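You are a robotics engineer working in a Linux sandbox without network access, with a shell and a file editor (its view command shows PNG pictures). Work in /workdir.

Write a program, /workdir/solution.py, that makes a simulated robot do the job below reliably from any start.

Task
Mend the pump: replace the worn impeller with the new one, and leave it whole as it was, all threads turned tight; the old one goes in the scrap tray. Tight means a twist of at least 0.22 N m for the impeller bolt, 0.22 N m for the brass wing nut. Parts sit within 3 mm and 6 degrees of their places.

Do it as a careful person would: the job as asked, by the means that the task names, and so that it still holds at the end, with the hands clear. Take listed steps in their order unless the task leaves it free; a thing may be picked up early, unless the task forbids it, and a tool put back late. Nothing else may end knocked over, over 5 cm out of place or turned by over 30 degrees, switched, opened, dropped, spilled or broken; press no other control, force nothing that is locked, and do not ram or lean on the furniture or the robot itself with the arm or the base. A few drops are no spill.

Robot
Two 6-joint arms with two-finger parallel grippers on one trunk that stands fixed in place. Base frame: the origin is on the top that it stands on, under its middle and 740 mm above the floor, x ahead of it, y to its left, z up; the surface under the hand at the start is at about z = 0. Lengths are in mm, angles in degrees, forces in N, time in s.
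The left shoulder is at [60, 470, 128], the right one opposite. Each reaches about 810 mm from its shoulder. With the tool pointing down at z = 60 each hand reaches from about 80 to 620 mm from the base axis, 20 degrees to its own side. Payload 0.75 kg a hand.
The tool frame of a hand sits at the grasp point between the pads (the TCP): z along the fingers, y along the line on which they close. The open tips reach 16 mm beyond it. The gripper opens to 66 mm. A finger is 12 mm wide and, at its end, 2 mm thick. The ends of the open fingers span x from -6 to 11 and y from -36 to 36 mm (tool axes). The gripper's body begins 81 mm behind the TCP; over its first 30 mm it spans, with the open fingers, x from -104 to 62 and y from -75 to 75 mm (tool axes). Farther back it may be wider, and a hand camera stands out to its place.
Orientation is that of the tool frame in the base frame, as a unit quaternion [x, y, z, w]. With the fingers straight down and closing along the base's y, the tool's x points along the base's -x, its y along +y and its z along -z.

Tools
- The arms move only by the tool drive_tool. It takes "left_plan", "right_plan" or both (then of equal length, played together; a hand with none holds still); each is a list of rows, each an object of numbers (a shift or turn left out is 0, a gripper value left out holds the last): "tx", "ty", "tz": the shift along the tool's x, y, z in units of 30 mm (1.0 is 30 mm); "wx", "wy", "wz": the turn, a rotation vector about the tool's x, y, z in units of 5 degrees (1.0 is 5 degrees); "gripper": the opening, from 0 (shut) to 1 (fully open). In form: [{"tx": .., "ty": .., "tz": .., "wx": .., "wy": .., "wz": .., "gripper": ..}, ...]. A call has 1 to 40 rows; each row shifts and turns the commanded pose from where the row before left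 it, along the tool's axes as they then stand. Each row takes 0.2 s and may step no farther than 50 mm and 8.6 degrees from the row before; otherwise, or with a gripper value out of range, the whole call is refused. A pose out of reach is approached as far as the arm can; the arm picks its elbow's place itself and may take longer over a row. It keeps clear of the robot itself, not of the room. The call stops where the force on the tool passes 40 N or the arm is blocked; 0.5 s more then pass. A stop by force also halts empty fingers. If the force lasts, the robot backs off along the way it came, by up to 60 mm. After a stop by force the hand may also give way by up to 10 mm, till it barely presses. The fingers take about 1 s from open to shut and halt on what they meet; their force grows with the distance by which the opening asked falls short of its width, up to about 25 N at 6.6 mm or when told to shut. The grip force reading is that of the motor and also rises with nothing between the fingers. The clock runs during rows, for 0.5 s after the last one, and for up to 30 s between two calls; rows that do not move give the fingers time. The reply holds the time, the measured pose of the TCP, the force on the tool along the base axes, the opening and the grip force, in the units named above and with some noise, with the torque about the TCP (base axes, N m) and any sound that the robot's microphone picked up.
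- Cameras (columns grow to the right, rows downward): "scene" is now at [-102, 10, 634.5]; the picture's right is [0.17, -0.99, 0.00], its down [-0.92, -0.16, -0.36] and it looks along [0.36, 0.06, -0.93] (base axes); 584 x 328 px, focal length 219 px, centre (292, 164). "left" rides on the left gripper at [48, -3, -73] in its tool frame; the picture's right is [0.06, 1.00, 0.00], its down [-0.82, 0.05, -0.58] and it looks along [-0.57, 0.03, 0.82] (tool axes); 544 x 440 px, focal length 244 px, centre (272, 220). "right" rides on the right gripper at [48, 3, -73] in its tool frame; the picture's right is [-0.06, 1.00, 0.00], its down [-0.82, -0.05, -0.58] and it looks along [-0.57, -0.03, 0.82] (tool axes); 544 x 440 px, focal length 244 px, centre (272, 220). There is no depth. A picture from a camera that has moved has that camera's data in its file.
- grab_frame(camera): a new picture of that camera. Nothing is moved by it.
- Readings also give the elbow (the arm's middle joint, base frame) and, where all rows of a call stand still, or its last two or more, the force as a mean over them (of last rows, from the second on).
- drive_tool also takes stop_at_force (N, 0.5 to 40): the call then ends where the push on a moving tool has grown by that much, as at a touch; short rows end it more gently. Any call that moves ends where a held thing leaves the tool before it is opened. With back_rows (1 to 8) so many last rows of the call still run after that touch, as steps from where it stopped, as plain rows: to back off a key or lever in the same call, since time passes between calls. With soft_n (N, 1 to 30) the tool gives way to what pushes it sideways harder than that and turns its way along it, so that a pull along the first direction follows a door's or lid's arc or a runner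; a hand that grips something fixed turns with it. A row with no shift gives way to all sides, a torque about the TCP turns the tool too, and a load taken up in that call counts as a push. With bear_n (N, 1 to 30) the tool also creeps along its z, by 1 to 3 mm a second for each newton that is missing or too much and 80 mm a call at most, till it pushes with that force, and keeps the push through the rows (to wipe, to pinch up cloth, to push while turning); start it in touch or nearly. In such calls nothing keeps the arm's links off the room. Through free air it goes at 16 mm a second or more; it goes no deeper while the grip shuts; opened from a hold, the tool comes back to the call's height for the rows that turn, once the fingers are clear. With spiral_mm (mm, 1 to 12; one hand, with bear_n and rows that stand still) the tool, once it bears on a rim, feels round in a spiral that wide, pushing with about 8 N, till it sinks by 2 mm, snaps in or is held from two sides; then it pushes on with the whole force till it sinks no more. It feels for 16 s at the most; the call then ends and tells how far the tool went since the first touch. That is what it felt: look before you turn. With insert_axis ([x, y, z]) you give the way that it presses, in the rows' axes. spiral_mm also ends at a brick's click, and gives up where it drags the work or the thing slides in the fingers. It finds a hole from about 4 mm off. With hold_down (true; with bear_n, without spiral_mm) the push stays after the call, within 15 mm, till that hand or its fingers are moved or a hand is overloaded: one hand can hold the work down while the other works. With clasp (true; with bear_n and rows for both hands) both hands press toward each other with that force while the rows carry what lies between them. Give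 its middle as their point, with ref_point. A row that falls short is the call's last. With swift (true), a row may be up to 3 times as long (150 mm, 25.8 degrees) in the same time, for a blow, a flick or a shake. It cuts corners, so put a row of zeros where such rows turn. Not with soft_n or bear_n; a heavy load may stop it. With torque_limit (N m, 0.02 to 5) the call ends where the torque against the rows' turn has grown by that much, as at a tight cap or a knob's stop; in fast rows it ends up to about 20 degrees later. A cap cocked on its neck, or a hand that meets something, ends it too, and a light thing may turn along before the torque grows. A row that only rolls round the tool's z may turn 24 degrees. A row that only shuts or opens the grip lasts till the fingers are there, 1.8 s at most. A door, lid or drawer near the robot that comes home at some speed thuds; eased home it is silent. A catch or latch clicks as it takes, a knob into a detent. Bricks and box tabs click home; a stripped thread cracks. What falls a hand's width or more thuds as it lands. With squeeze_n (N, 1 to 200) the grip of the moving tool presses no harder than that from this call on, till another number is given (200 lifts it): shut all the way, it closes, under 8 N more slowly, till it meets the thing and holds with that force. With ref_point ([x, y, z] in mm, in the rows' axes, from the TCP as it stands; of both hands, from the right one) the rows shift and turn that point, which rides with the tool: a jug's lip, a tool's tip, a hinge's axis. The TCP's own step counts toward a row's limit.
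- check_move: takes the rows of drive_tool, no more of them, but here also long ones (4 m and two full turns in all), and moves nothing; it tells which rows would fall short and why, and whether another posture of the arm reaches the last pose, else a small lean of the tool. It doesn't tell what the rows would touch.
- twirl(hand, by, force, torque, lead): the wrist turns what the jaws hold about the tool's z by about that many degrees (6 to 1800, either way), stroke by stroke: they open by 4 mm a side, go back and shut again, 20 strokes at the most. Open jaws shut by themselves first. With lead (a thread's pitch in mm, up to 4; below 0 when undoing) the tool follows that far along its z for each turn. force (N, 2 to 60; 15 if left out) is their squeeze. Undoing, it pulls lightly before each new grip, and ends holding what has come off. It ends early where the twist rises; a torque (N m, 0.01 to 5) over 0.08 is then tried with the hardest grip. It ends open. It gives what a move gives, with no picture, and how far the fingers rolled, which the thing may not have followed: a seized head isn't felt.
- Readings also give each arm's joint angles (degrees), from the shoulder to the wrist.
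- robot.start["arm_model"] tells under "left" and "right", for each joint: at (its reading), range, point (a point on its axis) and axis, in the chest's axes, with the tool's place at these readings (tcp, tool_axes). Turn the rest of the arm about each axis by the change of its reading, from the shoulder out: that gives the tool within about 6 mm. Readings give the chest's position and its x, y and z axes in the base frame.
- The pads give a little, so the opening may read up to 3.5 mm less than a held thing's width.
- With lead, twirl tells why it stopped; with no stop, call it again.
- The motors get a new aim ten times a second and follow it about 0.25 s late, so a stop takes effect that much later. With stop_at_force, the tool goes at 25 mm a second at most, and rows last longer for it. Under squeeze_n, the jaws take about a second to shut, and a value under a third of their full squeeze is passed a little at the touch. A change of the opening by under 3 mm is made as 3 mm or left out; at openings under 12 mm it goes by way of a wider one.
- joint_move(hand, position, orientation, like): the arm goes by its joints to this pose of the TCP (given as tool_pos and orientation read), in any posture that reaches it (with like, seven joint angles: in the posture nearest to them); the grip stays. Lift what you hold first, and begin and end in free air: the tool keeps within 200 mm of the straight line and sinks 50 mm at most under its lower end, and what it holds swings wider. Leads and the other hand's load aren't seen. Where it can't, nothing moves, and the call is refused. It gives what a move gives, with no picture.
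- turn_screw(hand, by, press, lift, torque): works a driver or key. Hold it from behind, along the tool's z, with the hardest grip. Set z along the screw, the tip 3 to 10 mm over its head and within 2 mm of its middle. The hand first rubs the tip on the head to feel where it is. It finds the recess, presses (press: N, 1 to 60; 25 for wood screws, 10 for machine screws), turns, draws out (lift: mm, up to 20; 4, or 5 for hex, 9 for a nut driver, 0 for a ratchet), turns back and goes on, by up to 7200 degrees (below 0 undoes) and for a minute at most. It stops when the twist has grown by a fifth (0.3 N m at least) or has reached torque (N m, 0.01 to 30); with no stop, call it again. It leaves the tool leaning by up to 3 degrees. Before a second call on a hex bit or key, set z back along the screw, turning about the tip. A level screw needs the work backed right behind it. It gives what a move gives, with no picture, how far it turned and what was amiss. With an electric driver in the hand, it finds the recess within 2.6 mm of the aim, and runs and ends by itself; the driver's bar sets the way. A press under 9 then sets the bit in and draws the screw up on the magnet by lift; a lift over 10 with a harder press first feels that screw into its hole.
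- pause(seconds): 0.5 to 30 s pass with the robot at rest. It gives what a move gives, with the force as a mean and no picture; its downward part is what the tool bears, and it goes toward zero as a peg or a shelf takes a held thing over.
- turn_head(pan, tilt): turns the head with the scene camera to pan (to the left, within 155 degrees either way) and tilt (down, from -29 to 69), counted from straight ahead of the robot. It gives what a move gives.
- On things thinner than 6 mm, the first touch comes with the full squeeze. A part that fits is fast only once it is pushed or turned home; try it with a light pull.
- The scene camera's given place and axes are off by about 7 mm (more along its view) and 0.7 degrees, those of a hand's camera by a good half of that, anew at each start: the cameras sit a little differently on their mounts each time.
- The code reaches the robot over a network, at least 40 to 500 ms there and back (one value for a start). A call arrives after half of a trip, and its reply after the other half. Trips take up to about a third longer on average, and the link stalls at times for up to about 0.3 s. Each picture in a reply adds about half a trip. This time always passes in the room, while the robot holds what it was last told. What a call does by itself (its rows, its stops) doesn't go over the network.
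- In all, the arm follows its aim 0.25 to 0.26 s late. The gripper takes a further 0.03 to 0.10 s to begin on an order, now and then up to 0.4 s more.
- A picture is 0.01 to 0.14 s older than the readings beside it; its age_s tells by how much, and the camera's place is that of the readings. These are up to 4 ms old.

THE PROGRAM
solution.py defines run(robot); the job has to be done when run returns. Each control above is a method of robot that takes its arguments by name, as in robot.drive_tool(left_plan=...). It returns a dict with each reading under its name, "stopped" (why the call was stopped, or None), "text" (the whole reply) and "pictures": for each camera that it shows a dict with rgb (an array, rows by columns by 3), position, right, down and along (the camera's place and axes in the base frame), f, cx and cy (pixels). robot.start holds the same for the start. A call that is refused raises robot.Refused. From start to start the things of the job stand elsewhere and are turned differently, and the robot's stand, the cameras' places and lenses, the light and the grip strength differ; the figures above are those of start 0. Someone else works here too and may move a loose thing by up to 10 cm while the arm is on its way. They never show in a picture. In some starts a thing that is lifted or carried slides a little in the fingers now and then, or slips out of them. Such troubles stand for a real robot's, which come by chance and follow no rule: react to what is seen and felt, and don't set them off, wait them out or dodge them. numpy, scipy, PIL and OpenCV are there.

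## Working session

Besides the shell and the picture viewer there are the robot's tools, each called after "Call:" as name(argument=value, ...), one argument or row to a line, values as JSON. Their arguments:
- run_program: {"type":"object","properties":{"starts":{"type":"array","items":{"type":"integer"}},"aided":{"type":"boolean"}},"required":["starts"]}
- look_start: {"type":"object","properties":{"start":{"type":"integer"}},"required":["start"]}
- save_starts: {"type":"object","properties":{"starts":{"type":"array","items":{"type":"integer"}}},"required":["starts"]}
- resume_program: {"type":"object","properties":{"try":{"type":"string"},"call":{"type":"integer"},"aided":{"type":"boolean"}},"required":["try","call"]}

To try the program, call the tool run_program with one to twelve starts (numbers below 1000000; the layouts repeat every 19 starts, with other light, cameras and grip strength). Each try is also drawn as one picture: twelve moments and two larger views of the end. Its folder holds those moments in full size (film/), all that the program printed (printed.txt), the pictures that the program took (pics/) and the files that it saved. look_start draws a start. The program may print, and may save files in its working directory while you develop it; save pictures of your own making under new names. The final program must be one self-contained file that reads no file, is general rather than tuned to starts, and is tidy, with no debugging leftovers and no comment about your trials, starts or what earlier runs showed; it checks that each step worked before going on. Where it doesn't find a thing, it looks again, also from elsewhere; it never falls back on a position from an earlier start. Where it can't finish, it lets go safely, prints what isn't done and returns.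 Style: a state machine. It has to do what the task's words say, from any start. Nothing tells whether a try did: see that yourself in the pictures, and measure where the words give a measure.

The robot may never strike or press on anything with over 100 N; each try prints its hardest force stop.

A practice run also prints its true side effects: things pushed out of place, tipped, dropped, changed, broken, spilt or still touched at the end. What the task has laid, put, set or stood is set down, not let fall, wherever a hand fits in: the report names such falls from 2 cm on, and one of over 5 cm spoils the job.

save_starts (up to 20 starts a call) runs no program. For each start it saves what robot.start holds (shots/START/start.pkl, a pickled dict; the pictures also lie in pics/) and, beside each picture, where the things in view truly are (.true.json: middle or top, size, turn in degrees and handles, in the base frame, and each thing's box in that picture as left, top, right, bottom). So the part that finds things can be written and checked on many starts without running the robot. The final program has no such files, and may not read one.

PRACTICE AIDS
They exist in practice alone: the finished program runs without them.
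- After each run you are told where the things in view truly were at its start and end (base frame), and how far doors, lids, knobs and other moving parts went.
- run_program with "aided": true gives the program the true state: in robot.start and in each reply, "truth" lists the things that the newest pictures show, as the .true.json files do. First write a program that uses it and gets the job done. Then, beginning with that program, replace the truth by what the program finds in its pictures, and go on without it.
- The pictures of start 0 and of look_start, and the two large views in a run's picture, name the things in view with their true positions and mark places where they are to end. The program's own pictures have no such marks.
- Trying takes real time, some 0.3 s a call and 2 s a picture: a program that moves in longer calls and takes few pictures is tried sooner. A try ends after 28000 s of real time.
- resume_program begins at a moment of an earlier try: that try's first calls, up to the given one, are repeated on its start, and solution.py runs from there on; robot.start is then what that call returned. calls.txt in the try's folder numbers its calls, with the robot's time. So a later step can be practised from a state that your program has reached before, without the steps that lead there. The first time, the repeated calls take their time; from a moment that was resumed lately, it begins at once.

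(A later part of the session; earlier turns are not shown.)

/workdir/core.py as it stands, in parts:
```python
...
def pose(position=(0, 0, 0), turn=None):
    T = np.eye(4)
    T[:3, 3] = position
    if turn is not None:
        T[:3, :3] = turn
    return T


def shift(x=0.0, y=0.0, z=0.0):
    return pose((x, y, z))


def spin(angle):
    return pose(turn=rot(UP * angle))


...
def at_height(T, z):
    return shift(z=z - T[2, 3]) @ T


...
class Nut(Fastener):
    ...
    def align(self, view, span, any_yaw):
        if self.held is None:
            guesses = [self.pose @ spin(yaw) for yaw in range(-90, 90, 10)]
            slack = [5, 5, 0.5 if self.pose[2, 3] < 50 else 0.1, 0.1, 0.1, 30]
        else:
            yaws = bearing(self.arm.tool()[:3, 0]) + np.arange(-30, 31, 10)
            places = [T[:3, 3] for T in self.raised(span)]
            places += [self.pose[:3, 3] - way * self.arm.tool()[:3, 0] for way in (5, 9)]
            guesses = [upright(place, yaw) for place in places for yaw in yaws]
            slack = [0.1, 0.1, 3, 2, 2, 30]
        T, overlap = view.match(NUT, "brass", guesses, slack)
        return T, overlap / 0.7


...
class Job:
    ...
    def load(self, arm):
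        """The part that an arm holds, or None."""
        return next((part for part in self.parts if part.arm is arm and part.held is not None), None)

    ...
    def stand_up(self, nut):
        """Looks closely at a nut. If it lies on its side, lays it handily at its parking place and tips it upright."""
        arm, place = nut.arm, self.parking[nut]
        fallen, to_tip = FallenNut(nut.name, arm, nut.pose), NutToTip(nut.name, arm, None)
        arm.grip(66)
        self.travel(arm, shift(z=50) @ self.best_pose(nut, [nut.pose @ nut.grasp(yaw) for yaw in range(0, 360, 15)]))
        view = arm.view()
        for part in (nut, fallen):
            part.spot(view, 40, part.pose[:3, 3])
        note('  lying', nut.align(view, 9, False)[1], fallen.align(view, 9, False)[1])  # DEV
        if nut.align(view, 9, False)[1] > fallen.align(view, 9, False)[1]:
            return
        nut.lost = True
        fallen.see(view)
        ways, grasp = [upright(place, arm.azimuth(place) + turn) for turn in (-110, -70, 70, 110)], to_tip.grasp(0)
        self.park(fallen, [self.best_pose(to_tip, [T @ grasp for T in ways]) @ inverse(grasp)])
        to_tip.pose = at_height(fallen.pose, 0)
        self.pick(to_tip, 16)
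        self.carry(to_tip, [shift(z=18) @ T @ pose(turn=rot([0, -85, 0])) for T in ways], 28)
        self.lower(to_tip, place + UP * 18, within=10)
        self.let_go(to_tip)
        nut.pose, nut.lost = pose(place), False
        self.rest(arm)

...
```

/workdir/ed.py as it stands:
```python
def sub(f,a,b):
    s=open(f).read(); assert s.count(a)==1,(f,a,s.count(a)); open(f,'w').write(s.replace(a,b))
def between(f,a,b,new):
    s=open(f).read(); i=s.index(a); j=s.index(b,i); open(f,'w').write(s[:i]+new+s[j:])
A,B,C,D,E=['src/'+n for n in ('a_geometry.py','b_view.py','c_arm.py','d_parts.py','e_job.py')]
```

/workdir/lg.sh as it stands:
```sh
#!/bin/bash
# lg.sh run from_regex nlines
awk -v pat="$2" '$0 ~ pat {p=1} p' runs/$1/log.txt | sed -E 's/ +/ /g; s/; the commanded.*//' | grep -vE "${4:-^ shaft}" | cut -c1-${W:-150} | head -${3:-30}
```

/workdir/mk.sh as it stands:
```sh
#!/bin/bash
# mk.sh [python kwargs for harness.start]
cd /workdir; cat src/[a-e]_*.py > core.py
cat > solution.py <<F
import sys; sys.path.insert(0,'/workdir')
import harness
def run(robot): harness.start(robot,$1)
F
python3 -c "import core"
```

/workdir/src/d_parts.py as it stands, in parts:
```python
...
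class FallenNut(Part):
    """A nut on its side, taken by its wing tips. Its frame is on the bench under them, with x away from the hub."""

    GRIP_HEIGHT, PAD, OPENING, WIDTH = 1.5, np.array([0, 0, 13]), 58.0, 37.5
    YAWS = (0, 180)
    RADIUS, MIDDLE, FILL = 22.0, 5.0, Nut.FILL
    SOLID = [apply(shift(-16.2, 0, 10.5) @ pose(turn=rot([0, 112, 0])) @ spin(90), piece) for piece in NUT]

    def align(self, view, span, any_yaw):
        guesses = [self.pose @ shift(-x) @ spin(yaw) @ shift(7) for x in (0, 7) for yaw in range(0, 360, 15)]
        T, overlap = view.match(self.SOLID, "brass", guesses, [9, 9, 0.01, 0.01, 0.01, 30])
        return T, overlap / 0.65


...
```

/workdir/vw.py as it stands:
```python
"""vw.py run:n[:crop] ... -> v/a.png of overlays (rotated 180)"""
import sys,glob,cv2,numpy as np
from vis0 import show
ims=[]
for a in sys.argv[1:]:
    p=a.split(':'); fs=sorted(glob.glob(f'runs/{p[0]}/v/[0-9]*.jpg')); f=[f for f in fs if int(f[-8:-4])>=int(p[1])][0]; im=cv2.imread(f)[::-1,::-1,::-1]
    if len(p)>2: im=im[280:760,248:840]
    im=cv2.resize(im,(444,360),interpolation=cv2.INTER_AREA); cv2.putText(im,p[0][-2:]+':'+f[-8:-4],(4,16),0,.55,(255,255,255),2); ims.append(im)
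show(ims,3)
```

```bash
cd /workdir && export OMP_NUM_THREADS=1 && W=170 ./lg.sh 070_start232 "lying" 34 "spot"; python3 - <<'X'
import cv2,glob
from vis0 import show
fs=sorted(glob.glob('runs/070_start232/film/*')); print(len(fs),fs[:2])
X
ls runs/070_start232/v/*.jpg | xargs -n1 basename | tr '\n' ' '
```

```text
 lying 0.74 1.13
 see right wing nut [ 122.82 -128.92 0. ] 1 0.0 d [ 7.08 -0.65 0. ] 1.13
 best -2.65 16
 best -4.52 1
 see right wing nut [ 121.35 -128.87 0. ] -1 0.0 d [-1.48 0.05 0. ] 1.26
 see right wing nut [ 121.59 -128.72 0. ] 0 0.0 d [0.24 0.15 0. ] 1.25
 glide 11 5.0 11.9 [[-0.4, -0.5, -0.9, -0.7, -0.5], [-1.0, -0.8, -1.0, -1.0, -1.0], [6.7, 4.3, 3.3, 3.2, 3.2]]
 see right wing nut [ 122.7 -129.06 0.01] -1 0.0 d [ 1.11 -0.33 0. ] 1.24
 glide 9 8.0 7.3 [[-0.1, -0.1, -0.4, 0.8, 1.0], [1.2, 0.9, 0.7, 0.7, 0.5], [-9.4, -7.2, -4.9, -1.4, 2.1]]
 best -3.52 15
 see right wing nut [ 85.06 -136.11 30.52] 16 0.5 d [ 0.05 -0.03 0. ] 1.26
 glide 21 4.6 15.5 [[0.2, 1.0, 1.2, 1.2, 1.4], [0.1, 0.1, -0.1, -0.1, -0.1], [0.6, 0.7, -0.2, -0.2, -0.3]]
 see right wing nut [ 83.36 -134.36 -0.27] 16 0.0 d [-0.87 0.3 0. ] 1.24
 best -3.17 16
 see right wing nut [ 83.16 -133.9 0. ] 15 0.0 d [-0.2 0.46 0. ] 1.16
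 see right wing nut [ 83.35 -133.82 0. ] 15 0.0 d [0.18 0.08 0. ] 1.12
 glide 12 4.9 11.7 [[-0.5, -0.6, -0.7, -0.6, -0.6], [-0.2, -0.1, 0.1, 0.1, 0.1], [4.9, 3.9, 3.2, 3.1, 3.1]]
 see right wing nut [ 83.6 -135.78 0. ] 13 0.0 d [ 0.25 -1.96 0. ] 1.09
 glide 9 8.35 7.3 [[-0.7, -0.6, -0.7, 0.1, 0.7], [-0.2, -0.6, 0.2, 0.3, 0.4], [-10.8, -9.2, -5.8, -2.4, 0.7]]
 best -7.09 19
 see right wing nut [ 79.12 -135.51 48.02] 20 85.8 d [-6.25 -0.05 0.01] 1.23
 glide 19 4.4 8.8 [[0.7, 1.1, -0.0, 0.1, 0.2], [1.0, 1.2, -0.3, -0.4, -0.4], [3.4, 2.7, 2.0, 2.1, 2.1]]
 best -4.28 0
 see right wing nut [ 79.67 -138.46 -0.97] -59 0.1 d [-4.33 -2.46 -0.97] 0.76
 see right wing nut [ 77.4 -139.84 0.11] -74 0.0 d [0.11 0.42 0.11] 1.35
 best -2.99 106
 see right wing nut [ 77.84 -139.66 -0.01] -74 0.0 d [ 0.44 0.18 -0.12] 1.33
 see right wing nut [ 77.91 -139.53 0.4 ] -74 0.1 d [0.07 0.14 0.41] 1.33
 glide 13 5.25 9.6 [[-0.3, -0.1, 0.3, 0.2, 0.1], [-0.4, -0.4, 0.1, 0.2, 0.2], [2.7, 2.2, 0.9, 0.7, 0.6]]
 see right wing nut [ 75.02 -141.82 2.92] -148 0.0 d [-2.9 -2.29 2.53] 1.23
 glide 12 7.75 7.7 [[-1.0, -1.3, -1.1, 0.3, 1.1], [0.2, 0.5, 0.4, 0.5, 0.4], [-8.5, -7.1, -4.5, -0.8, 2.9]]
 see strainer [188.77 49.9 142.48] 90 0.2 d [-0.07 -0.09 0.41] 2.24
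 see right wing nut [180.81 -6.11 192.27] -46 2.9 d [ 0.13 0.19 -0.39] 1.31
 stud [ 0.79 -1.47 0. ] 0.94 0.24
12 ['runs/070_start232/film/00_1784s.png', 'runs/070_start232/film/01_1784s.png']
1404.jpg 1435.jpg 1438.jpg 1440.jpg 1453.jpg 1463.jpg 1487.jpg 1491.jpg 1493.jpg 1507.jpg 1517.jpg 1542.jpg 1544.jpg 1546.jpg 1560.jpg 1573.jpg 
```

```bash
cd /workdir && export OMP_NUM_THREADS=1 && python3 vw.py 070_start232:1517 070_start232:1546:c 070_start232:1560:c 070_start232:1573:c;  awk '$1>=1554 && $1<=1562' runs/070_start232/trace.txt | cut -c1-150
```

```text
1554 r 1 ask -0.1 0.1 -1.0 p 78.1 -134.6 17.5 F -0.6 0.6 5.2 M -0.34 0.08 -0.02 o 51.8 0.2 q 88.0 9.3 0.0 121.9 -2.5 48.1 -18.3 
1555 r 1 ask -0.2 0.2 -1.0 p 78.1 -134.4 17.0 F 0.7 2.0 5.3 M -0.36 0.07 -0.02 o 51.8 0.0 q 88.0 9.4 0.0 121.9 -2.5 48.0 -18.3 
1556 r 1 ask -0.2 0.1 -1.0 p 77.6 -134.0 15.7 F 1.1 1.1 5.7 M -0.34 0.05 -0.05 o 51.8 0.1 q 88.1 9.6 0.0 121.9 -2.5 47.7 -18.2 
1557 r 1 ask 0.1 -0.2 -1.0 p 77.5 -134.1 15.5 F 0.4 0.7 6.5 M -0.35 0.10 -0.02 o 51.8 0.2 q 88.1 9.6 0.0 121.9 -2.5 47.6 -18.2 
1558 r 1 ask 0.1 -0.1 -1.0 p 77.5 -134.2 15.4 F 0.9 -0.2 9.6 M -0.35 0.23 -0.05 o 51.8 0.0 q 88.1 9.6 0.0 121.9 -2.5 47.6 -18.2 
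1559 r 2 ask 0.0 0.0 0.0 p 74.1 -134.8 15.0 F -3.6 0.8 13.7 M -0.56 0.10 -0.11 o 14.9 30.7 q 88.6 9.5 0.0 122.1 -2.3 47.6 -17.8 
1561 r 1 ask -0.1 -0.0 3.0 p 74.1 -134.8 15.0 F -3.8 6.9 6.6 M -0.30 0.18 -0.11 o 14.9 31.1 q 88.6 9.5 0.0 122.1 -2.3 47.6 -17.8 
1562 r 1 ask -0.1 -0.0 3.0 p 76.5 -136.3 15.3 F -0.3 0.5 -2.2 M 0.37 0.07 -0.03 o 14.9 31.2 q 88.4 9.5 0.0 122.1 -2.7 48.0 -17.8 
```

View /workdir/v/a.png

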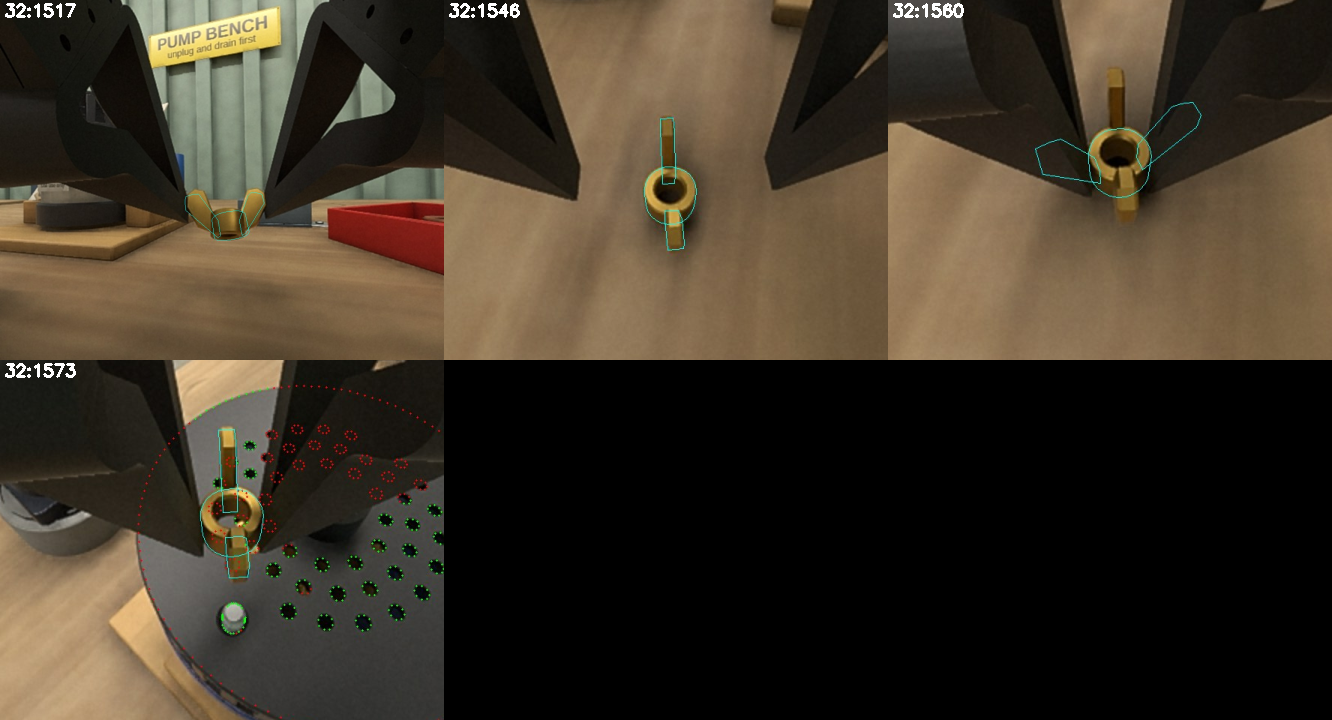

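```bash
cd /workdir && export OMP_NUM_THREADS=1 && python3 - <<'X'
from ed import *
sub(D,'''            guesses = [self.pose @ spin(yaw) for yaw in range(-90, 90, 10)]
''','''            guesses = [self.pose @ spin(yaw) for yaw in (range(-30, 31, 10) if self.arm.shut else range(-90, 90, 10))]
''')
sub(E,'''nut.pose, nut.lost = pose(place), False''','''nut.pose, nut.lost = at_height(to_tip.pose, 0) @ shift(-7) @ spin(90), False''')
X
./mk.sh "resume='058_start53/cp1186', patch=__import__('p1').patch"; python3 - <<'X'
import pickle,core
a=pickle.load(open('runs/058_start53/cp1186_start_nut.pkl','rb'))[0]; b=pickle.load(open('runs/067_start232/cp1400_start_nut.pkl','rb'))[0]
print(set(vars(b))-set(vars(a)), set(vars(b.left))-set(vars(a.left)), set(vars(b.nut))-set(vars(a.nut)), a.nut.held, getattr(a,'leaflet',None) is None)
X
```

```text
{'rooms', 'last_swing', 'swung'} {'shut'} set() [[-9.99124349e-01  8.94872517e-03 -4.08770853e-02  9.09163846e-01]
 [ 8.85721943e-03  9.99958088e-01  2.41911927e-03  4.12945179e-02]
 [ 4.08970107e-02  2.05494192e-03 -9.99161254e-01  1.63093667e+01]
 [ 0.00000000e+00  0.00000000e+00  0.00000000e+00  1.00000000e+00]] False
```

```bash
cd /workdir && cat > p1.py <<'X'
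import core,numpy as np
def patch(job,note):
    job.troubled=True
    for a in job.arms:
        if not hasattr(a,'shut'): a.shut=job.load(a) is not None
X
```

```text
(no output)
```

Call:
resume_program(
  try="058_start53",
  call=1186,
)

```text
start 53: the program ran to its end; ended at 2117 s after 406 calls; force stops 1, the hardest at 40 N; side effects: none; picture: runs/071_start53/film.png
truly, at the start (base frame, mm): new impeller middle [48.0, -120.0, 10.0], turned -85.0 degrees; pump strainer middle [190.0, 0.0, 134.0], turned -90.0 degrees; brass wing nut middle [190.0, 62.0, 154.0], turned -90.0 degrees; brass wing nut middle [190.0, -62.0, 154.0], turned -90.0 degrees; worn impeller middle [190.0, 0.0, 108.0], turned -90.0 degrees; scrap tray top [44.0, -265.0, 4.0], turned 95.0 degrees; yellow hex key middle [259.0, -236.0, 62.0], turned 0.0 degrees; scrap tray middle [44.0, -265.0, 15.0], turned -85.0 degrees; leaflet middle [464.0, 81.0, 133.0], turned -98.0 degrees
truly, at the end (base frame, mm): new impeller middle [190.0, 0.0, 108.0], turned -96.0 degrees; pump strainer middle [190.0, -1.0, 134.0], turned -90.0 degrees; brass wing nut middle [190.0, 62.0, 154.0], turned -165.0 degrees; brass wing nut middle [190.0, -62.0, 154.0], turned 113.0 degrees; worn impeller middle [45.0, -264.0, 14.0], turned -63.0 degrees; scrap tray top [44.0, -265.0, 4.0], turned 95.0 degrees; yellow hex key middle [261.0, -238.0, 62.0], turned -4.0 degrees; scrap tray middle [44.0, -265.0, 15.0], turned -85.0 degrees
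The pump is mended.
```

```bash
cd /workdir && export OMP_NUM_THREADS=1 && W=150 ./lg.sh 071_start53 "==" 30 "spot|best"
```

```text
== start_nut call 1186 t 1537.3
 see left wing nut [191.6 60.16 150.01] 91 0.0 d [ 0.01 -2.87 -0.11] 0.0
 lying 0.91 1.24
 see left wing nut [232.23 195.58 0. ] -45 0.0 d [ 4.45 -4.5 0. ] 1.24
 see left wing nut [231.96 195.36 0. ] -46 0.0 d [-0.27 -0.22 0. ] 1.25
 see left wing nut [232.04 195.21 0.01] -45 0.0 d [ 0.08 -0.15 0. ] 1.21
 glide 11 5.8 15.1 [[-0.1, -0.3, 0.2, 0.2, 0.2], [0.7, 0.7, 0.6, 0.5, 0.4], [6.4, 5.3, 4.5, 4.3, 4.3]]
 see left wing nut [231.98 194.52 0.01] -46 0.0 d [-0.06 -0.69 0. ] 1.22
 glide 9 9.0 8.2 [[-0.2, -0.6, -0.1, 0.5, 0.8], [0.0, 0.0, -0.2, -0.5, -0.3], [-10.0, -7.2, -5.1, -1.3, 1.5]]
 see left wing nut [291.66 287.63 28.13] -108 0.5 d [-0. -0.01 0. ] 1.29
 glide 21 5.8 12.5 [[-0.5, 0.2, -0.4, -0.4, -0.4], [0.4, 0.4, 0.4, 0.4, 0.4], [2.9, 1.1, -0.2, -0.3, -0.3]]
 see left wing nut [290.69 288.85 -0.32] -108 0.0 d [-1.28 0.3 0. ] 1.24
 see left wing nut [291.28 289.5 0. ] -107 0.0 d [0.59 0.65 0. ] 1.11
 see left wing nut [291.24 289.63 0. ] -107 0.0 d [-0.04 0.14 0. ] 1.07
 glide 13 5.5 13.2 [[-0.0, -0.3, -0.3, -0.2, -0.2], [0.6, 0.7, 0.7, 0.7, 0.7], [4.8, 4.3, 4.0, 3.8, 3.7]]
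 see left wing nut [291.36 289.36 0.01] -107 0.0 d [ 0.12 -0.27 0. ] 1.08
 glide 9 9.1 9.1 [[-0.9, 0.1, -0.0, 0.0, -0.4], [0.5, 0.1, 0.2, 0.2, 0.4], [-10.5, -7.3, -3.8, -1.4, 1.6]]
 see left wing nut [288.2 283.42 46.4 ] 20 85.0 d [-3.7 -4.19 0.01] 1.23
 glide 16 5.1 12.2 [[-1.6, -1.3, -1.0, -0.2, 0.6], [0.3, 0.2, 0.1, -0.2, -0.1], [4.9, 3.6, 2.4, 2.4, 2.8]]
 see left wing nut [281.31 281.57 -0.07] 126 0.0 d [-4.14 -4.94 -0.07] 1.32
 see left wing nut [281.47 282. -0.18] 127 0.0 d [ 0.16 0.43 -0.11] 1.36
 see left wing nut [280.92 281.9 0.79] 128 0.0 d [-0.55 -0.1 0.97] 1.35
 glide 12 5.8 11.5 [[-0.2, -0.3, 0.0, -0.0, 0.0], [-0.4, -0.4, -0.1, 0.0, 0.1], [3.1, 2.2, 1.4, 1.1, 1.0]]
 see left wing nut [280.28 281.85 1.84] 128 0.1 d [-0.64 -0.05 1.06] 1.35
 glide 9 9.65 9.1 [[-1.1, 0.5, -0.3, -0.2, -0.5], [-0.2, -0.1, 0.0, -0.3, -0.3], [-10.8, -7.9, -5.0, -2.7, -0.1]]
 see strainer [190.34 0.29 144.51] 90 1.0 d [-0.76 -0.75 2.2 ] 2.14
 see left wing nut [196.9 74.11 187.75] -132 0.5 d [0.03 0.03 0.02] 1.35
 stud [-0.62 0.97 0. ] 1.0 0.44
 glide 20 5.0 13.8 [[0.4, 0.7, 0.1, 0.1, 0.1], [0.2, 0.1, -0.0, -0.0, -0.0], [2.4, 1.4, -0.4, -0.4, -0.5]]
 glide 5 None 19.0 [[0.0, 0.0, -0.1, -0.1, -0.1], [0.0, -0.0, 0.0, 0.0, 0.0], [-12.0, -12.0, -12.0, -12.0, -11.9]]
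```

```bash
cd /workdir && sed -i 's/1.5, np.array(\[0, 0, 13\]), 58.0/2.0, np.array([0, 0, 13]), 58.0/' src/d_parts.py && python3 final.py fin.py && ./mk.sh ""
```

```text
(no output)
```

Call:
run_program(
  starts=[233,234,235,236,237,238,239,240,241,242,243,244],
)

```text
start 233: the program ran to its end; ended at 2321 s after 1519 calls; force stops 0; side effects: none; picture: runs/072_start233/film.png
truly, at the start (base frame, mm): new impeller middle [134.0, -127.0, 10.0], turned -117.0 degrees; pump strainer middle [190.0, 50.0, 134.0], turned -90.0 degrees; brass wing nut middle [190.0, 112.0, 154.0], turned -90.0 degrees; brass wing nut middle [190.0, -12.0, 154.0], turned -90.0 degrees; worn impeller middle [190.0, 50.0, 108.0], turned -90.0 degrees; scrap tray top [79.0, -277.0, 4.0], turned 99.0 degrees; yellow hex key middle [259.0, -186.0, 62.0], turned 0.0 degrees; leaflet middle [459.0, 280.0, 133.0], turned -81.0 degrees; scrap tray middle [79.0, -277.0, 15.0], turned -81.0 degrees
truly, at the end (base frame, mm): new impeller middle [190.0, 50.0, 108.0], turned -31.0 degrees; pump strainer middle [191.0, 49.0, 134.0], turned -90.0 degrees; brass wing nut middle [190.0, 112.0, 154.0], turned -144.0 degrees; brass wing nut middle [190.0, -12.0, 154.0], turned 114.0 degrees; worn impeller middle [86.0, -276.0, 14.0], turned -165.0 degrees; scrap tray top [79.0, -277.0, 4.0], turned 99.0 degrees; yellow hex key middle [263.0, -185.0, 62.0], turned 0.0 degrees; leaflet middle [459.0, 280.0, 133.0], turned -81.0 degrees; scrap tray middle [79.0, -277.0, 15.0], turned -81.0 degrees
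The pump is mended.

start 234: the program ran to its end; ended at 2084 s after 1479 calls; force stops 0; side effects: none; picture: runs/072_start234/film.png
truly, at the start (base frame, mm): new impeller middle [95.0, -118.0, 10.0], turned -115.0 degrees; pump strainer middle [190.0, 50.0, 134.0], turned -90.0 degrees; brass wing nut middle [190.0, 112.0, 154.0], turned -90.0 degrees; brass wing nut middle [190.0, -12.0, 154.0], turned -90.0 degrees; worn impeller middle [190.0, 50.0, 108.0], turned -90.0 degrees; scrap tray top [146.0, -283.0, 4.0], turned 86.0 degrees; yellow hex key middle [259.0, -186.0, 62.0], turned 0.0 degrees; leaflet middle [478.0, 278.0, 133.0], turned -101.0 degrees; scrap tray middle [146.0, -283.0, 15.0], turned -94.0 degrees
truly, at the end (base frame, mm): new impeller middle [190.0, 50.0, 108.0], turned -90.0 degrees; pump strainer middle [191.0, 50.0, 134.0], turned -90.0 degrees; brass wing nut middle [190.0, 112.0, 154.0], turned -146.0 degrees; brass wing nut middle [190.0, -12.0, 154.0], turned 93.0 degrees; worn impeller middle [144.0, -279.0, 14.0], turned -168.0 degrees; scrap tray top [146.0, -283.0, 4.0], turned 86.0 degrees; yellow hex key middle [263.0, -185.0, 62.0], turned 2.0 degrees; scrap tray middle [146.0, -283.0, 15.0], turned -94.0 degrees; leaflet middle [478.0, 278.0, 133.0], turned -101.0 degrees
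start_nut: stopped in row 12 (right hand): the held thing left the tool; the commanded pose is now the measured one
The pump is mended.

start 235: the program ran to its end; ended at 1702 s after 1372 calls; force stops 0; side effects: none; picture: runs/072_start235/film.png
truly, at the start (base frame, mm): new impeller middle [143.0, -105.0, 10.0], turned -17.0 degrees; pump strainer middle [190.0, 50.0, 134.0], turned -90.0 degrees; brass wing nut middle [190.0, 112.0, 154.0], turned -90.0 degrees; brass wing nut middle [190.0, -12.0, 154.0], turned -90.0 degrees; worn impeller middle [190.0, 50.0, 108.0], turned -90.0 degrees; scrap tray top [52.0, -256.0, 4.0], turned 84.0 degrees; yellow hex key middle [259.0, -186.0, 62.0], turned 0.0 degrees; leaflet middle [478.0, 335.0, 133.0], turned -94.0 degrees; scrap tray middle [52.0, -256.0, 15.0], turned -96.0 degrees
truly, at the end (base frame, mm): new impeller middle [190.0, 50.0, 108.0], turned 29.0 degrees; pump strainer middle [191.0, 50.0, 134.0], turned -90.0 degrees; brass wing nut middle [190.0, 112.0, 154.0], turned -166.0 degrees; brass wing nut middle [190.0, -12.0, 154.0], turned 112.0 degrees; worn impeller middle [62.0, -256.0, 14.0], turned -135.0 degrees; scrap tray top [52.0, -256.0, 4.0], turned 84.0 degrees; yellow hex key middle [262.0, -188.0, 62.0], turned -1.0 degrees; leaflet middle [478.0, 335.0, 133.0], turned -94.0 degrees; scrap tray middle [52.0, -256.0, 15.0], turned -96.0 degrees
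take_key: the key sticks in its block
The pump is mended.

start 236: the program ran to its end; ended at 1825 s after 1345 calls; force stops 0; side effects: none; picture: runs/072_start236/film.png
truly, at the start (base frame, mm): new impeller middle [145.0, -41.0, 10.0], turned -141.0 degrees; pump strainer middle [140.0, 100.0, 134.0], turned -90.0 degrees; brass wing nut middle [140.0, 162.0, 154.0], turned -90.0 degrees; brass wing nut middle [140.0, 38.0, 154.0], turned -90.0 degrees; worn impeller middle [140.0, 100.0, 108.0], turned -90.0 degrees; scrap tray top [84.0, -267.0, 4.0], turned 91.0 degrees; leaflet middle [382.0, 430.0, 133.0], turned -100.0 degrees; yellow hex key middle [209.0, -136.0, 62.0], turned 0.0 degrees; scrap tray middle [84.0, -267.0, 15.0], turned -89.0 degrees
truly, at the end (base frame, mm): new impeller middle [140.0, 100.0, 108.0], turned -155.0 degrees; pump strainer middle [140.0, 99.0, 134.0], turned -90.0 degrees; brass wing nut middle [140.0, 162.0, 154.0], turned -174.0 degrees; brass wing nut middle [140.0, 38.0, 154.0], turned 96.0 degrees; worn impeller middle [83.0, -261.0, 14.0], turned -70.0 degrees; scrap tray top [84.0, -267.0, 4.0], turned 91.0 degrees; leaflet middle [382.0, 430.0, 133.0], turned -100.0 degrees; yellow hex key middle [209.0, -138.0, 62.0], turned 1.0 degrees; scrap tray middle [84.0, -267.0, 15.0], turned -89.0 degrees
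seat_new_impeller: the new impeller is not where it was expected
The pump is mended.

start 237: the program ran to its end; ended at 1758 s after 1317 calls; force stops 0; side effects: none; picture: runs/072_start237/film.png
truly, at the start (base frame, mm): new impeller middle [122.0, -126.0, 10.0], turned 54.0 degrees; pump strainer middle [190.0, 50.0, 134.0], turned -90.0 degrees; brass wing nut middle [190.0, 112.0, 154.0], turned -90.0 degrees; brass wing nut middle [190.0, -12.0, 154.0], turned -90.0 degrees; worn impeller middle [190.0, 50.0, 108.0], turned -90.0 degrees; scrap tray top [214.0, -297.0, 4.0], turned 88.0 degrees; yellow hex key middle [259.0, -186.0, 62.0], turned 0.0 degrees; leaflet middle [459.0, 231.0, 133.0], turned -97.0 degrees; scrap tray middle [214.0, -297.0, 15.0], turned -92.0 degrees
truly, at the end (base frame, mm): new impeller middle [190.0, 50.0, 108.0], turned 88.0 degrees; pump strainer middle [191.0, 49.0, 134.0], turned -90.0 degrees; brass wing nut middle [190.0, 112.0, 154.0], turned -148.0 degrees; brass wing nut middle [190.0, -12.0, 154.0], turned 112.0 degrees; worn impeller middle [224.0, -294.0, 14.0], turned -134.0 degrees; scrap tray top [215.0, -297.0, 4.0], turned 88.0 degrees; yellow hex key middle [262.0, -185.0, 62.0], turned -1.0 degrees; scrap tray middle [215.0, -297.0, 15.0], turned -92.0 degrees; leaflet middle [459.0, 231.0, 133.0], turned -97.0 degrees
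The pump is mended.

start 238: the program ran to its end; ended at 1754 s after 1304 calls; force stops 0; side effects: none; picture: runs/072_start238/film.png
truly, at the start (base frame, mm): new impeller middle [97.0, -123.0, 10.0], turned -63.0 degrees; pump strainer middle [190.0, 50.0, 134.0], turned -90.0 degrees; brass wing nut middle [190.0, 112.0, 154.0], turned -90.0 degrees; brass wing nut middle [190.0, -12.0, 154.0], turned -90.0 degrees; worn impeller middle [190.0, 50.0, 108.0], turned -90.0 degrees; scrap tray top [138.0, -297.0, 4.0], turned 70.0 degrees; yellow hex key middle [259.0, -186.0, 62.0], turned 0.0 degrees; leaflet middle [463.0, 338.0, 133.0], turned -85.0 degrees; scrap tray middle [138.0, -297.0, 15.0], turned -110.0 degrees
truly, at the end (base frame, mm): new impeller middle [190.0, 50.0, 108.0], turned -30.0 degrees; pump strainer middle [190.0, 50.0, 134.0], turned -90.0 degrees; brass wing nut middle [190.0, 112.0, 154.0], turned -149.0 degrees; brass wing nut middle [190.0, -12.0, 154.0], turned 108.0 degrees; worn impeller middle [139.0, -296.0, 14.0], turned 151.0 degrees; scrap tray top [138.0, -296.0, 4.0], turned 70.0 degrees; yellow hex key middle [259.0, -183.0, 62.0], turned 4.0 degrees; scrap tray middle [138.0, -296.0, 15.0], turned -110.0 degrees; leaflet middle [463.0, 338.0, 133.0], turned -85.0 degrees
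The pump is mended.

start 239: the program ran to its end; ended at 2145 s after 1388 calls; force stops 0; side effects: none; picture: runs/072_start239/film.png
truly, at the start (base frame, mm): new impeller middle [96.0, -108.0, 10.0], turned 118.0 degrees; pump strainer middle [190.0, 50.0, 134.0], turned -90.0 degrees; brass wing nut middle [190.0, 112.0, 154.0], turned -90.0 degrees; brass wing nut middle [190.0, -12.0, 154.0], turned -90.0 degrees; worn impeller middle [190.0, 50.0, 108.0], turned -90.0 degrees; scrap tray top [55.0, -256.0, 4.0], turned 82.0 degrees; yellow hex key middle [259.0, -186.0, 62.0], turned 0.0 degrees; leaflet middle [380.0, 390.0, 133.0], turned -98.0 degrees; scrap tray middle [55.0, -256.0, 15.0], turned -98.0 degrees
truly, at the end (base frame, mm): new impeller middle [190.0, 50.0, 108.0], turned 152.0 degrees; pump strainer middle [191.0, 50.0, 134.0], turned -90.0 degrees; brass wing nut middle [190.0, 112.0, 154.0], turned -153.0 degrees; brass wing nut middle [190.0, -12.0, 154.0], turned 109.0 degrees; worn impeller middle [52.0, -256.0, 14.0], turned -62.0 degrees; scrap tray top [54.0, -255.0, 4.0], turned 82.0 degrees; leaflet middle [380.0, 390.0, 133.0], turned -98.0 degrees; yellow hex key middle [261.0, -187.0, 62.0], turned 1.0 degrees; scrap tray middle [54.0, -255.0, 15.0], turned -98.0 degrees
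The pump is mended.

start 240: the program ran to its end; ended at 1952 s after 1407 calls; force stops 0; side effects: none; picture: runs/072_start240/film.png
truly, at the start (base frame, mm): new impeller middle [66.0, -118.0, 10.0], turned -50.0 degrees; pump strainer middle [190.0, 50.0, 134.0], turned -90.0 degrees; brass wing nut middle [190.0, 112.0, 154.0], turned -90.0 degrees; brass wing nut middle [190.0, -12.0, 154.0], turned -90.0 degrees; worn impeller middle [190.0, 50.0, 108.0], turned -90.0 degrees; scrap tray top [109.0, -264.0, 4.0], turned 78.0 degrees; yellow hex key middle [259.0, -186.0, 62.0], turned 0.0 degrees; leaflet middle [440.0, 198.0, 133.0], turned -87.0 degrees; scrap tray middle [109.0, -264.0, 15.0], turned -102.0 degrees
truly, at the end (base frame, mm): new impeller middle [190.0, 50.0, 108.0], turned -30.0 degrees; pump strainer middle [190.0, 50.0, 134.0], turned -90.0 degrees; brass wing nut middle [190.0, 112.0, 154.0], turned -145.0 degrees; brass wing nut middle [190.0, -12.0, 154.0], turned 108.0 degrees; worn impeller middle [112.0, -262.0, 14.0], turned -148.0 degrees; scrap tray top [108.0, -263.0, 4.0], turned 78.0 degrees; yellow hex key middle [262.0, -186.0, 62.0], turned -1.0 degrees; scrap tray middle [108.0, -263.0, 15.0], turned -102.0 degrees; leaflet middle [440.0, 198.0, 133.0], turned -87.0 degrees
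The pump is mended.

start 241: the program ran to its end; ended at 2135 s after 1413 calls; force stops 0; side effects: none; picture: runs/072_start241/film.png
truly, at the start (base frame, mm): new impeller middle [125.0, -81.0, 10.0], turned 170.0 degrees; pump strainer middle [190.0, 100.0, 134.0], turned -90.0 degrees; brass wing nut middle [190.0, 162.0, 154.0], turned -90.0 degrees; brass wing nut middle [190.0, 38.0, 154.0], turned -90.0 degrees; worn impeller middle [190.0, 100.0, 108.0], turned -90.0 degrees; scrap tray top [158.0, -238.0, 4.0], turned 73.0 degrees; leaflet middle [493.0, 228.0, 133.0], turned -88.0 degrees; yellow hex key middle [259.0, -136.0, 62.0], turned 0.0 degrees; scrap tray middle [158.0, -238.0, 15.0], turned -107.0 degrees
truly, at the end (base frame, mm): new impeller middle [190.0, 100.0, 108.0], turned -150.0 degrees; pump strainer middle [191.0, 100.0, 134.0], turned -90.0 degrees; brass wing nut middle [190.0, 162.0, 154.0], turned -144.0 degrees; brass wing nut middle [190.0, 38.0, 154.0], turned 95.0 degrees; worn impeller middle [155.0, -232.0, 14.0], turned -115.0 degrees; scrap tray top [158.0, -238.0, 4.0], turned 73.0 degrees; scrap tray middle [158.0, -238.0, 15.0], turned -107.0 degrees; yellow hex key middle [261.0, -132.0, 62.0], turned 1.0 degrees; leaflet middle [493.0, 228.0, 133.0], turned -88.0 degrees
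The pump is mended.

start 242: the program ran to its end; ended at 2342 s after 1587 calls; force stops 0; side effects: none; picture: runs/072_start242/film.png
truly, at the start (base frame, mm): new impeller middle [122.0, -127.0, 10.0], turned -100.0 degrees; pump strainer middle [190.0, 50.0, 134.0], turned -90.0 degrees; brass wing nut middle [190.0, 112.0, 154.0], turned -90.0 degrees; brass wing nut middle [190.0, -12.0, 154.0], turned -90.0 degrees; worn impeller middle [190.0, 50.0, 108.0], turned -90.0 degrees; scrap tray top [63.0, -282.0, 4.0], turned 75.0 degrees; yellow hex key middle [259.0, -186.0, 62.0], turned 0.0 degrees; leaflet middle [446.0, 204.0, 133.0], turned -88.0 degrees; scrap tray middle [63.0, -282.0, 15.0], turned -105.0 degrees
truly, at the end (base frame, mm): new impeller middle [190.0, 50.0, 108.0], turned -31.0 degrees; pump strainer middle [190.0, 50.0, 134.0], turned -91.0 degrees; brass wing nut middle [190.0, 112.0, 154.0], turned -145.0 degrees; brass wing nut middle [190.0, -12.0, 154.0], turned 113.0 degrees; worn impeller middle [71.0, -283.0, 14.0], turned 165.0 degrees; scrap tray top [63.0, -282.0, 4.0], turned 75.0 degrees; yellow hex key middle [262.0, -188.0, 62.0], turned -1.0 degrees; scrap tray middle [63.0, -282.0, 15.0], turned -105.0 degrees; leaflet middle [446.0, 204.0, 133.0], turned -88.0 degrees
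turn_bolt: the key has missed the socket
The pump is mended.

start 243: the program ran to its end; ended at 1953 s after 1492 calls; force stops 0; side effects: none; picture: runs/072_start243/film.png
truly, at the start (base frame, mm): new impeller middle [48.0, -120.0, 10.0], turned -85.0 degrees; pump strainer middle [190.0, 0.0, 134.0], turned -90.0 degrees; brass wing nut middle [190.0, 62.0, 154.0], turned -90.0 degrees; brass wing nut middle [190.0, -62.0, 154.0], turned -90.0 degrees; worn impeller middle [190.0, 0.0, 108.0], turned -90.0 degrees; scrap tray top [44.0, -265.0, 4.0], turned 95.0 degrees; yellow hex key middle [259.0, -236.0, 62.0], turned 0.0 degrees; scrap tray middle [44.0, -265.0, 15.0], turned -85.0 degrees
truly, at the end (base frame, mm): new impeller middle [190.0, 0.0, 108.0], turned -93.0 degrees; pump strainer middle [191.0, 0.0, 134.0], turned -90.0 degrees; brass wing nut middle [190.0, 62.0, 154.0], turned -151.0 degrees; brass wing nut middle [190.0, -62.0, 154.0], turned 97.0 degrees; worn impeller middle [47.0, -262.0, 14.0], turned -63.0 degrees; scrap tray top [44.0, -265.0, 4.0], turned 95.0 degrees; yellow hex key middle [262.0, -236.0, 62.0], turned -4.0 degrees; scrap tray middle [44.0, -265.0, 15.0], turned -85.0 degrees
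The pump is mended.

start 244: the program ran to its end; ended at 1108 s after 900 calls; force stops 0; side effects: none; picture: runs/072_start244/film.png
truly, at the start (base frame, mm): new impeller middle [19.0, -138.0, 10.0], turned -83.0 degrees; pump strainer middle [190.0, 0.0, 134.0], turned -90.0 degrees; brass wing nut middle [190.0, 62.0, 154.0], turned -90.0 degrees; brass wing nut middle [190.0, -62.0, 154.0], turned -90.0 degrees; worn impeller middle [190.0, 0.0, 108.0], turned -90.0 degrees; scrap tray top [80.0, -278.0, 4.0], turned 98.0 degrees; yellow hex key middle [259.0, -236.0, 62.0], turned 0.0 degrees; leaflet middle [387.0, 335.0, 133.0], turned -89.0 degrees; scrap tray middle [80.0, -278.0, 15.0], turned -82.0 degrees
truly, at the end (base frame, mm): new impeller middle [190.0, 0.0, 108.0], turned -91.0 degrees; pump strainer middle [155.0, 218.0, 26.0], turned -90.0 degrees; impeller bolt middle [209.0, 39.0, 110.0], turned 135.0 degrees; brass wing nut middle [34.0, 153.0, 12.0], turned 88.0 degrees; brass wing nut middle [339.0, -444.0, 12.0], turned -18.0 degrees; worn impeller middle [72.0, -275.0, 14.0], turned -57.0 degrees; scrap tray top [80.0, -277.0, 4.0], turned 98.0 degrees; leaflet middle [387.0, 335.0, 133.0], turned -89.0 degrees; yellow hex key middle [261.0, -238.0, 62.0], turned 1.0 degrees; scrap tray middle [80.0, -277.0, 15.0], turned -82.0 degrees
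screw_bolt: the fingers have missed the impeller bolt
screw_bolt: the impeller bolt is not where it was expected
start_bolt: the left arm cannot get at the impeller bolt
start_bolt: the left arm cannot get at the impeller bolt
start_bolt: the left arm cannot get at the impeller bolt
start_bolt: the left arm cannot get at the impeller bolt
start_bolt: the left arm cannot get at the impeller bolt
start_bolt: the left arm cannot get at the impeller bolt
Not done: tighten the impeller bolt, seat the strainer, tighten the left wing nut, tighten the right wing nut
```

```bash
cd /workdir && export OMP_NUM_THREADS=1 && W=190 ./lg.sh 072_start244 "== start_bolt" 34; grep -n "^== start_bolt" runs/072_start244/log.txt | head -1; ls runs/072_start244/v/*.jpg | tail -14 | xargs -n1 basename | tr '\n' ' '
```

```text
== start_bolt call 788 t 966.5
 see new impeller [192.37 1.57 98.32] 98 0.9 d [-0.23 1.3 0.32] 1.9
 see impeller bolt [194.3 -0.61 175.48] -135 1.5 d [-0.02 -0.07 -1.08] 1.49
 glide 30 3.8 7.2 [[0.5, 0.5, 0.9, 1.0, 1.0], [-0.3, -0.2, -0.2, -0.2, -0.1], [-1.1, -1.3, -1.6, -1.6, -1.6]]
== screw_bolt call 820 t 994.7
 glide 5 5.5 3.0 [[3.8, 3.2, 2.9, 2.6, 2.3], [-1.2, -1.5, -1.5, -1.6, -1.3], [6.6, 6.6, 5.5, 4.0, 0.5]]
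 missed 0.0
 glide 4 4.4 4.4 [[1.7, 1.5, 1.3, 1.0], [-0.9, -0.6, -0.3, 0.1], [1.7, 1.5, 0.6, -0.4]]
 missed 0.0
 glide 2 3.3 3.3 [[0.9, -0.5], [0.7, 0.5], [1.9, -1.0]]
 missed 25.5
 glide 4 6.2 5.5 [[-0.3, -0.7, -1.1, -0.7], [0.6, 0.6, 1.0, 0.7], [-3.0, -2.9, -2.1, -0.2]]
 missed 0.0
 glide 7 4.65 4.3 [[0.7, 0.7, 0.3, -0.4, -0.2], [0.6, 0.6, -0.5, -0.3, -0.4], [4.4, 4.2, 2.7, 0.5, 0.1]]
TROUBLE Trouble('the fingers have missed the impeller bolt')
== screw_bolt call 849 t 1025.9
 see new impeller [193.38 2.2 98.52] 90 0.6 d [0.77 1.93 0.52] 1.84
 best -4.09 -134
 see impeller bolt [191.66 2.18 137.4 ] 0 0.0 d [-1.72 -0.02 -0.13] 0.34
 spot impeller bolt [247.62 -72.5 131.52] 1.19
 see impeller bolt [249.9 -81.14 137.66] 0 0.0 d [ 2.28 -8.64 0.14] 0.83
TROUBLE Trouble('the impeller bolt is not where it was expected')
== screw_bolt call 860 t 1045.5
 best -0.02 -75
 see impeller bolt [193.09 1.66 136.88] 90 0.0 d [ 0.49 1.39 -0.12] 0.33
 spot impeller bolt [411.62 31. 16. ] 1.1
== start_bolt call 869 t 1062.9
TROUBLE Trouble('the left arm cannot get at the impeller bolt')
== start_bolt call 870 t 1064.3
TROUBLE Trouble('the left arm cannot get at the impeller bolt')
== start_bolt call 876 t 1074.9
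TROUBLE Trouble('the left arm cannot get at the impeller bolt')
== start_bolt call 879 t 1078.8
TROUBLE Trouble('the left arm cannot get at the impeller bolt')
213:== start_bolt call 788 t 966.5
0671.jpg 0688.jpg 0690.jpg 0714.jpg 0719.jpg 0721.jpg 0723.jpg 0737.jpg 0747.jpg 0787.jpg 0790.jpg 0857.jpg 0860.jpg 0867.jpg 
```

```bash
cd /workdir && export OMP_NUM_THREADS=1 && awk '$1>=809 && $1<=829' runs/072_start244/trace.txt | cut -c1-160; python3 vw.py 072_start244:790:c 072_start244:857 072_start244:867; grep -h -A4 "== start_bolt" runs/072_*/log.txt | grep glide | sed -E 's/ +/ /g' | cut -c1-140
```

```text
809 l 1 ask -0.1 -0.3 -1.0 p 182.4 -3.9 147.5 F 3.8 -9.2 2.8 M 0.37 0.09 -0.02 o 18.4 27.3 q 74.5 26.6 0.0 67.8 2.5 84.8 121.5 
810 l 1 ask -0.2 0.2 -1.0 p 182.5 -4.2 147.5 F 1.9 -6.3 2.2 M 0.40 0.10 0.00 o 18.4 26.9 q 74.5 26.5 0.0 67.8 2.5 84.7 121.5 
811 l 1 ask -0.2 0.3 -1.0 p 181.9 -4.5 145.6 F 4.2 -12.3 4.4 M 0.42 0.08 -0.04 o 18.4 27.0 q 74.6 26.5 0.0 68.2 2.5 84.3 121.5 
812 l 1 ask 0.1 0.5 -1.0 p 181.8 -3.9 144.0 F 3.8 -13.0 3.8 M 0.41 0.06 -0.03 o 18.4 26.9 q 74.6 26.5 0.0 68.5 2.5 84.1 121.5 
813 l 1 ask 0.2 0.2 -1.0 p 181.6 -3.2 142.3 F 3.0 -15.1 4.2 M 0.36 0.09 -0.03 o 18.4 27.0 q 74.6 26.5 0.0 68.8 2.5 83.9 121.5 
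814 l 1 ask 0.3 -0.2 -1.0 p 181.7 -3.5 142.2 F 3.5 -11.0 3.5 M 0.37 0.07 -0.01 o 18.4 26.5 q 74.6 26.5 0.0 68.9 2.5 83.7 121.5 
815 l 1 ask 0.2 -0.0 -1.0 p 181.7 -3.4 142.1 F 2.8 -10.2 3.2 M 0.36 0.04 -0.02 o 18.4 27.6 q 74.6 26.5 0.0 68.9 2.5 83.7 121.5 
816 l 1 ask 0.2 -0.1 -1.0 p 182.1 -4.1 141.3 F 2.9 -11.3 4.3 M 0.38 0.07 0.00 o 18.4 27.3 q 74.6 26.5 0.0 69.0 2.5 83.4 121.5 
817 l 1 ask -0.1 -0.0 -1.0 p 182.2 -4.1 141.1 F 2.9 -11.0 4.8 M 0.40 0.08 0.01 o 18.4 26.5 q 74.6 26.5 0.0 69.1 2.5 83.3 121.5 
818 l 1 ask -0.1 -0.0 -1.0 p 182.3 -4.5 140.8 F 2.7 -11.2 7.1 M 0.42 0.00 0.02 o 18.4 26.7 q 74.5 26.5 0.0 69.2 2.5 83.1 121.5 
819 l 1 ask -0.1 -0.0 -1.0 p 182.3 -4.5 140.8 F 1.7 -10.8 7.0 M 0.43 0.06 0.03 o 18.4 27.0 q 74.5 26.5 0.0 69.2 2.5 83.1 121.5 
820 l 1 ask -0.1 -0.0 -1.0 p 182.4 -4.5 140.8 F 1.4 -7.0 7.2 M 0.49 0.04 -0.01 o 18.4 26.7 q 74.5 26.5 0.0 69.2 2.5 83.1 121.4 
821 l 9 ask 0.0 0.0 0.0 p 182.7 -5.2 141.0 F -0.1 -1.4 2.4 M -0.12 -0.05 0.02 o 18.4 27.2 q 74.5 26.4 0.0 69.4 2.5 82.6 -57.3 
822 l 1 ask -1.0 -3.0 4.8 p 183.0 -5.4 142.6 F -3.7 13.2 -6.0 M -0.37 -0.03 0.07 o 18.4 26.6 q 74.5 26.3 0.0 69.1 2.5 82.9 -57.7 
823 l 2 ask 0.0 0.0 0.0 p 183.0 -6.2 143.7 F -3.7 12.6 -4.7 M -0.35 -0.04 -0.02 o 33.4 0.0 q 74.5 26.4 0.0 68.9 2.5 82.9 -57.7 
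824 l 9 ask 0.0 0.0 0.0 p 182.4 -7.0 145.0 F -0.1 2.0 -0.6 M -0.20 -0.11 -0.01 o 33.4 0.1 q 74.6 26.4 0.0 68.6 2.5 83.0 122.2 
825 l 1 ask 0.4 0.7 -1.0 p 181.9 -6.5 145.0 F -0.3 2.8 -1.0 M -0.07 -0.12 0.01 o 33.4 0.0 q 74.6 26.4 0.0 68.6 2.6 83.2 122.3 
826 l 1 ask 0.6 0.7 -1.1 p 181.8 -6.2 143.9 F 1.5 -8.4 6.0 M 0.39 0.03 -0.02 o 33.4 0.0 q 74.6 26.4 0.0 68.8 2.6 83.1 122.3 
827 l 1 ask 0.7 0.7 -1.1 p 181.7 -6.0 142.4 F 2.5 -9.5 5.5 M 0.38 0.04 0.01 o 33.4 0.0 q 74.6 26.4 0.0 69.1 2.6 82.8 122.3 
828 l 1 ask 0.7 0.7 -1.1 p 181.9 -5.6 138.9 F 2.9 -12.5 3.0 M 0.35 0.13 0.02 o 33.4 0.0 q 74.6 26.4 0.0 69.7 2.6 82.2 122.2 
829 l 2 ask 0.0 0.0 0.0 p 182.1 -5.2 137.8 F 2.6 -12.1 3.9 M 0.34 0.13 -0.02 o 0.0 20.9 q 74.5 26.4 0.0 69.9 2.6 82.1 122.2 
 glide 21 5.1 9.6 [[-0.3, 0.0, -0.3, -0.1, -0.1], [-0.2, -0.1, 0.1, 0.1, 0.1], [2.4, 2.0, 0.4, -0.1, -0.1]]
 glide 25 5.3 14.9 [[-0.3, -0.3, 0.1, 0.1, 0.1], [0.1, 0.2, -0.0, -0.0, -0.0], [0.2, -0.3, -1.0, -1.0, -1.0]]
 glide 20 5.0 12.2 [[-0.3, 0.6, 0.3, 0.3, 0.4], [0.0, 0.3, 0.6, 0.6, 0.6], [1.7, 0.7, -1.1, -1.1, -1.1]]
 glide 21 4.6 11.7 [[0.0, 0.0, -0.2, -0.2, -0.2], [0.2, 0.2, 0.0, 0.0, 0.1], [1.1, 0.9, -0.4, -0.4, -0.4]]
 glide 24 5.4 13.8 [[-0.1, 0.2, -0.1, -0.2, -0.2], [0.1, 0.1, 0.2, 0.2, 0.2], [2.4, 1.3, -1.1, -1.2, -1.1]]
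 glide 29 3.5 10.8 [[0.1, 0.1, 0.4, 0.4, 0.4], [0.6, 0.6, 0.9, 0.9, 0.9], [0.5, -0.3, -1.1, -1.1, -1.2]]
 glide 25 5.2 15.3 [[0.7, 0.3, 0.5, 0.5, 0.5], [0.4, 0.6, 0.7, 0.7, 0.7], [0.5, -0.6, -1.9, -1.9, -2.0]]
 glide 29 3.7 11.7 [[0.4, 0.8, 1.0, 1.0, 1.0], [-0.1, 0.1, 0.0, 0.0, 0.0], [1.2, 0.1, -1.0, -1.0, -1.0]]
 glide 28 3.65 17.2 [[-0.2, 0.1, 0.1, -0.2, -0.2], [-0.3, -0.3, -0.3, -0.2, -0.2], [0.4, -0.1, -0.2, -1.1, -1.2]]
 glide 26 5.1 14.4 [[-0.3, -0.3, -0.6, -0.6, -0.6], [0.2, 0.2, 0.4, 0.4, 0.4], [-0.3, -0.7, -1.6, -1.6, -1.6]]
 glide 21 4.95 15.0 [[-0.5, -0.4, -0.8, -0.8, -0.8], [-0.2, -0.2, -0.2, -0.2, -0.2], [0.2, -0.1, -1.6, -1.6, -1.6]]
 glide 30 3.8 7.2 [[0.5, 0.5, 0.9, 1.0, 1.0], [-0.3, -0.2, -0.2, -0.2, -0.1], [-1.1, -1.3, -1.6, -1.6, -1.6]]
```

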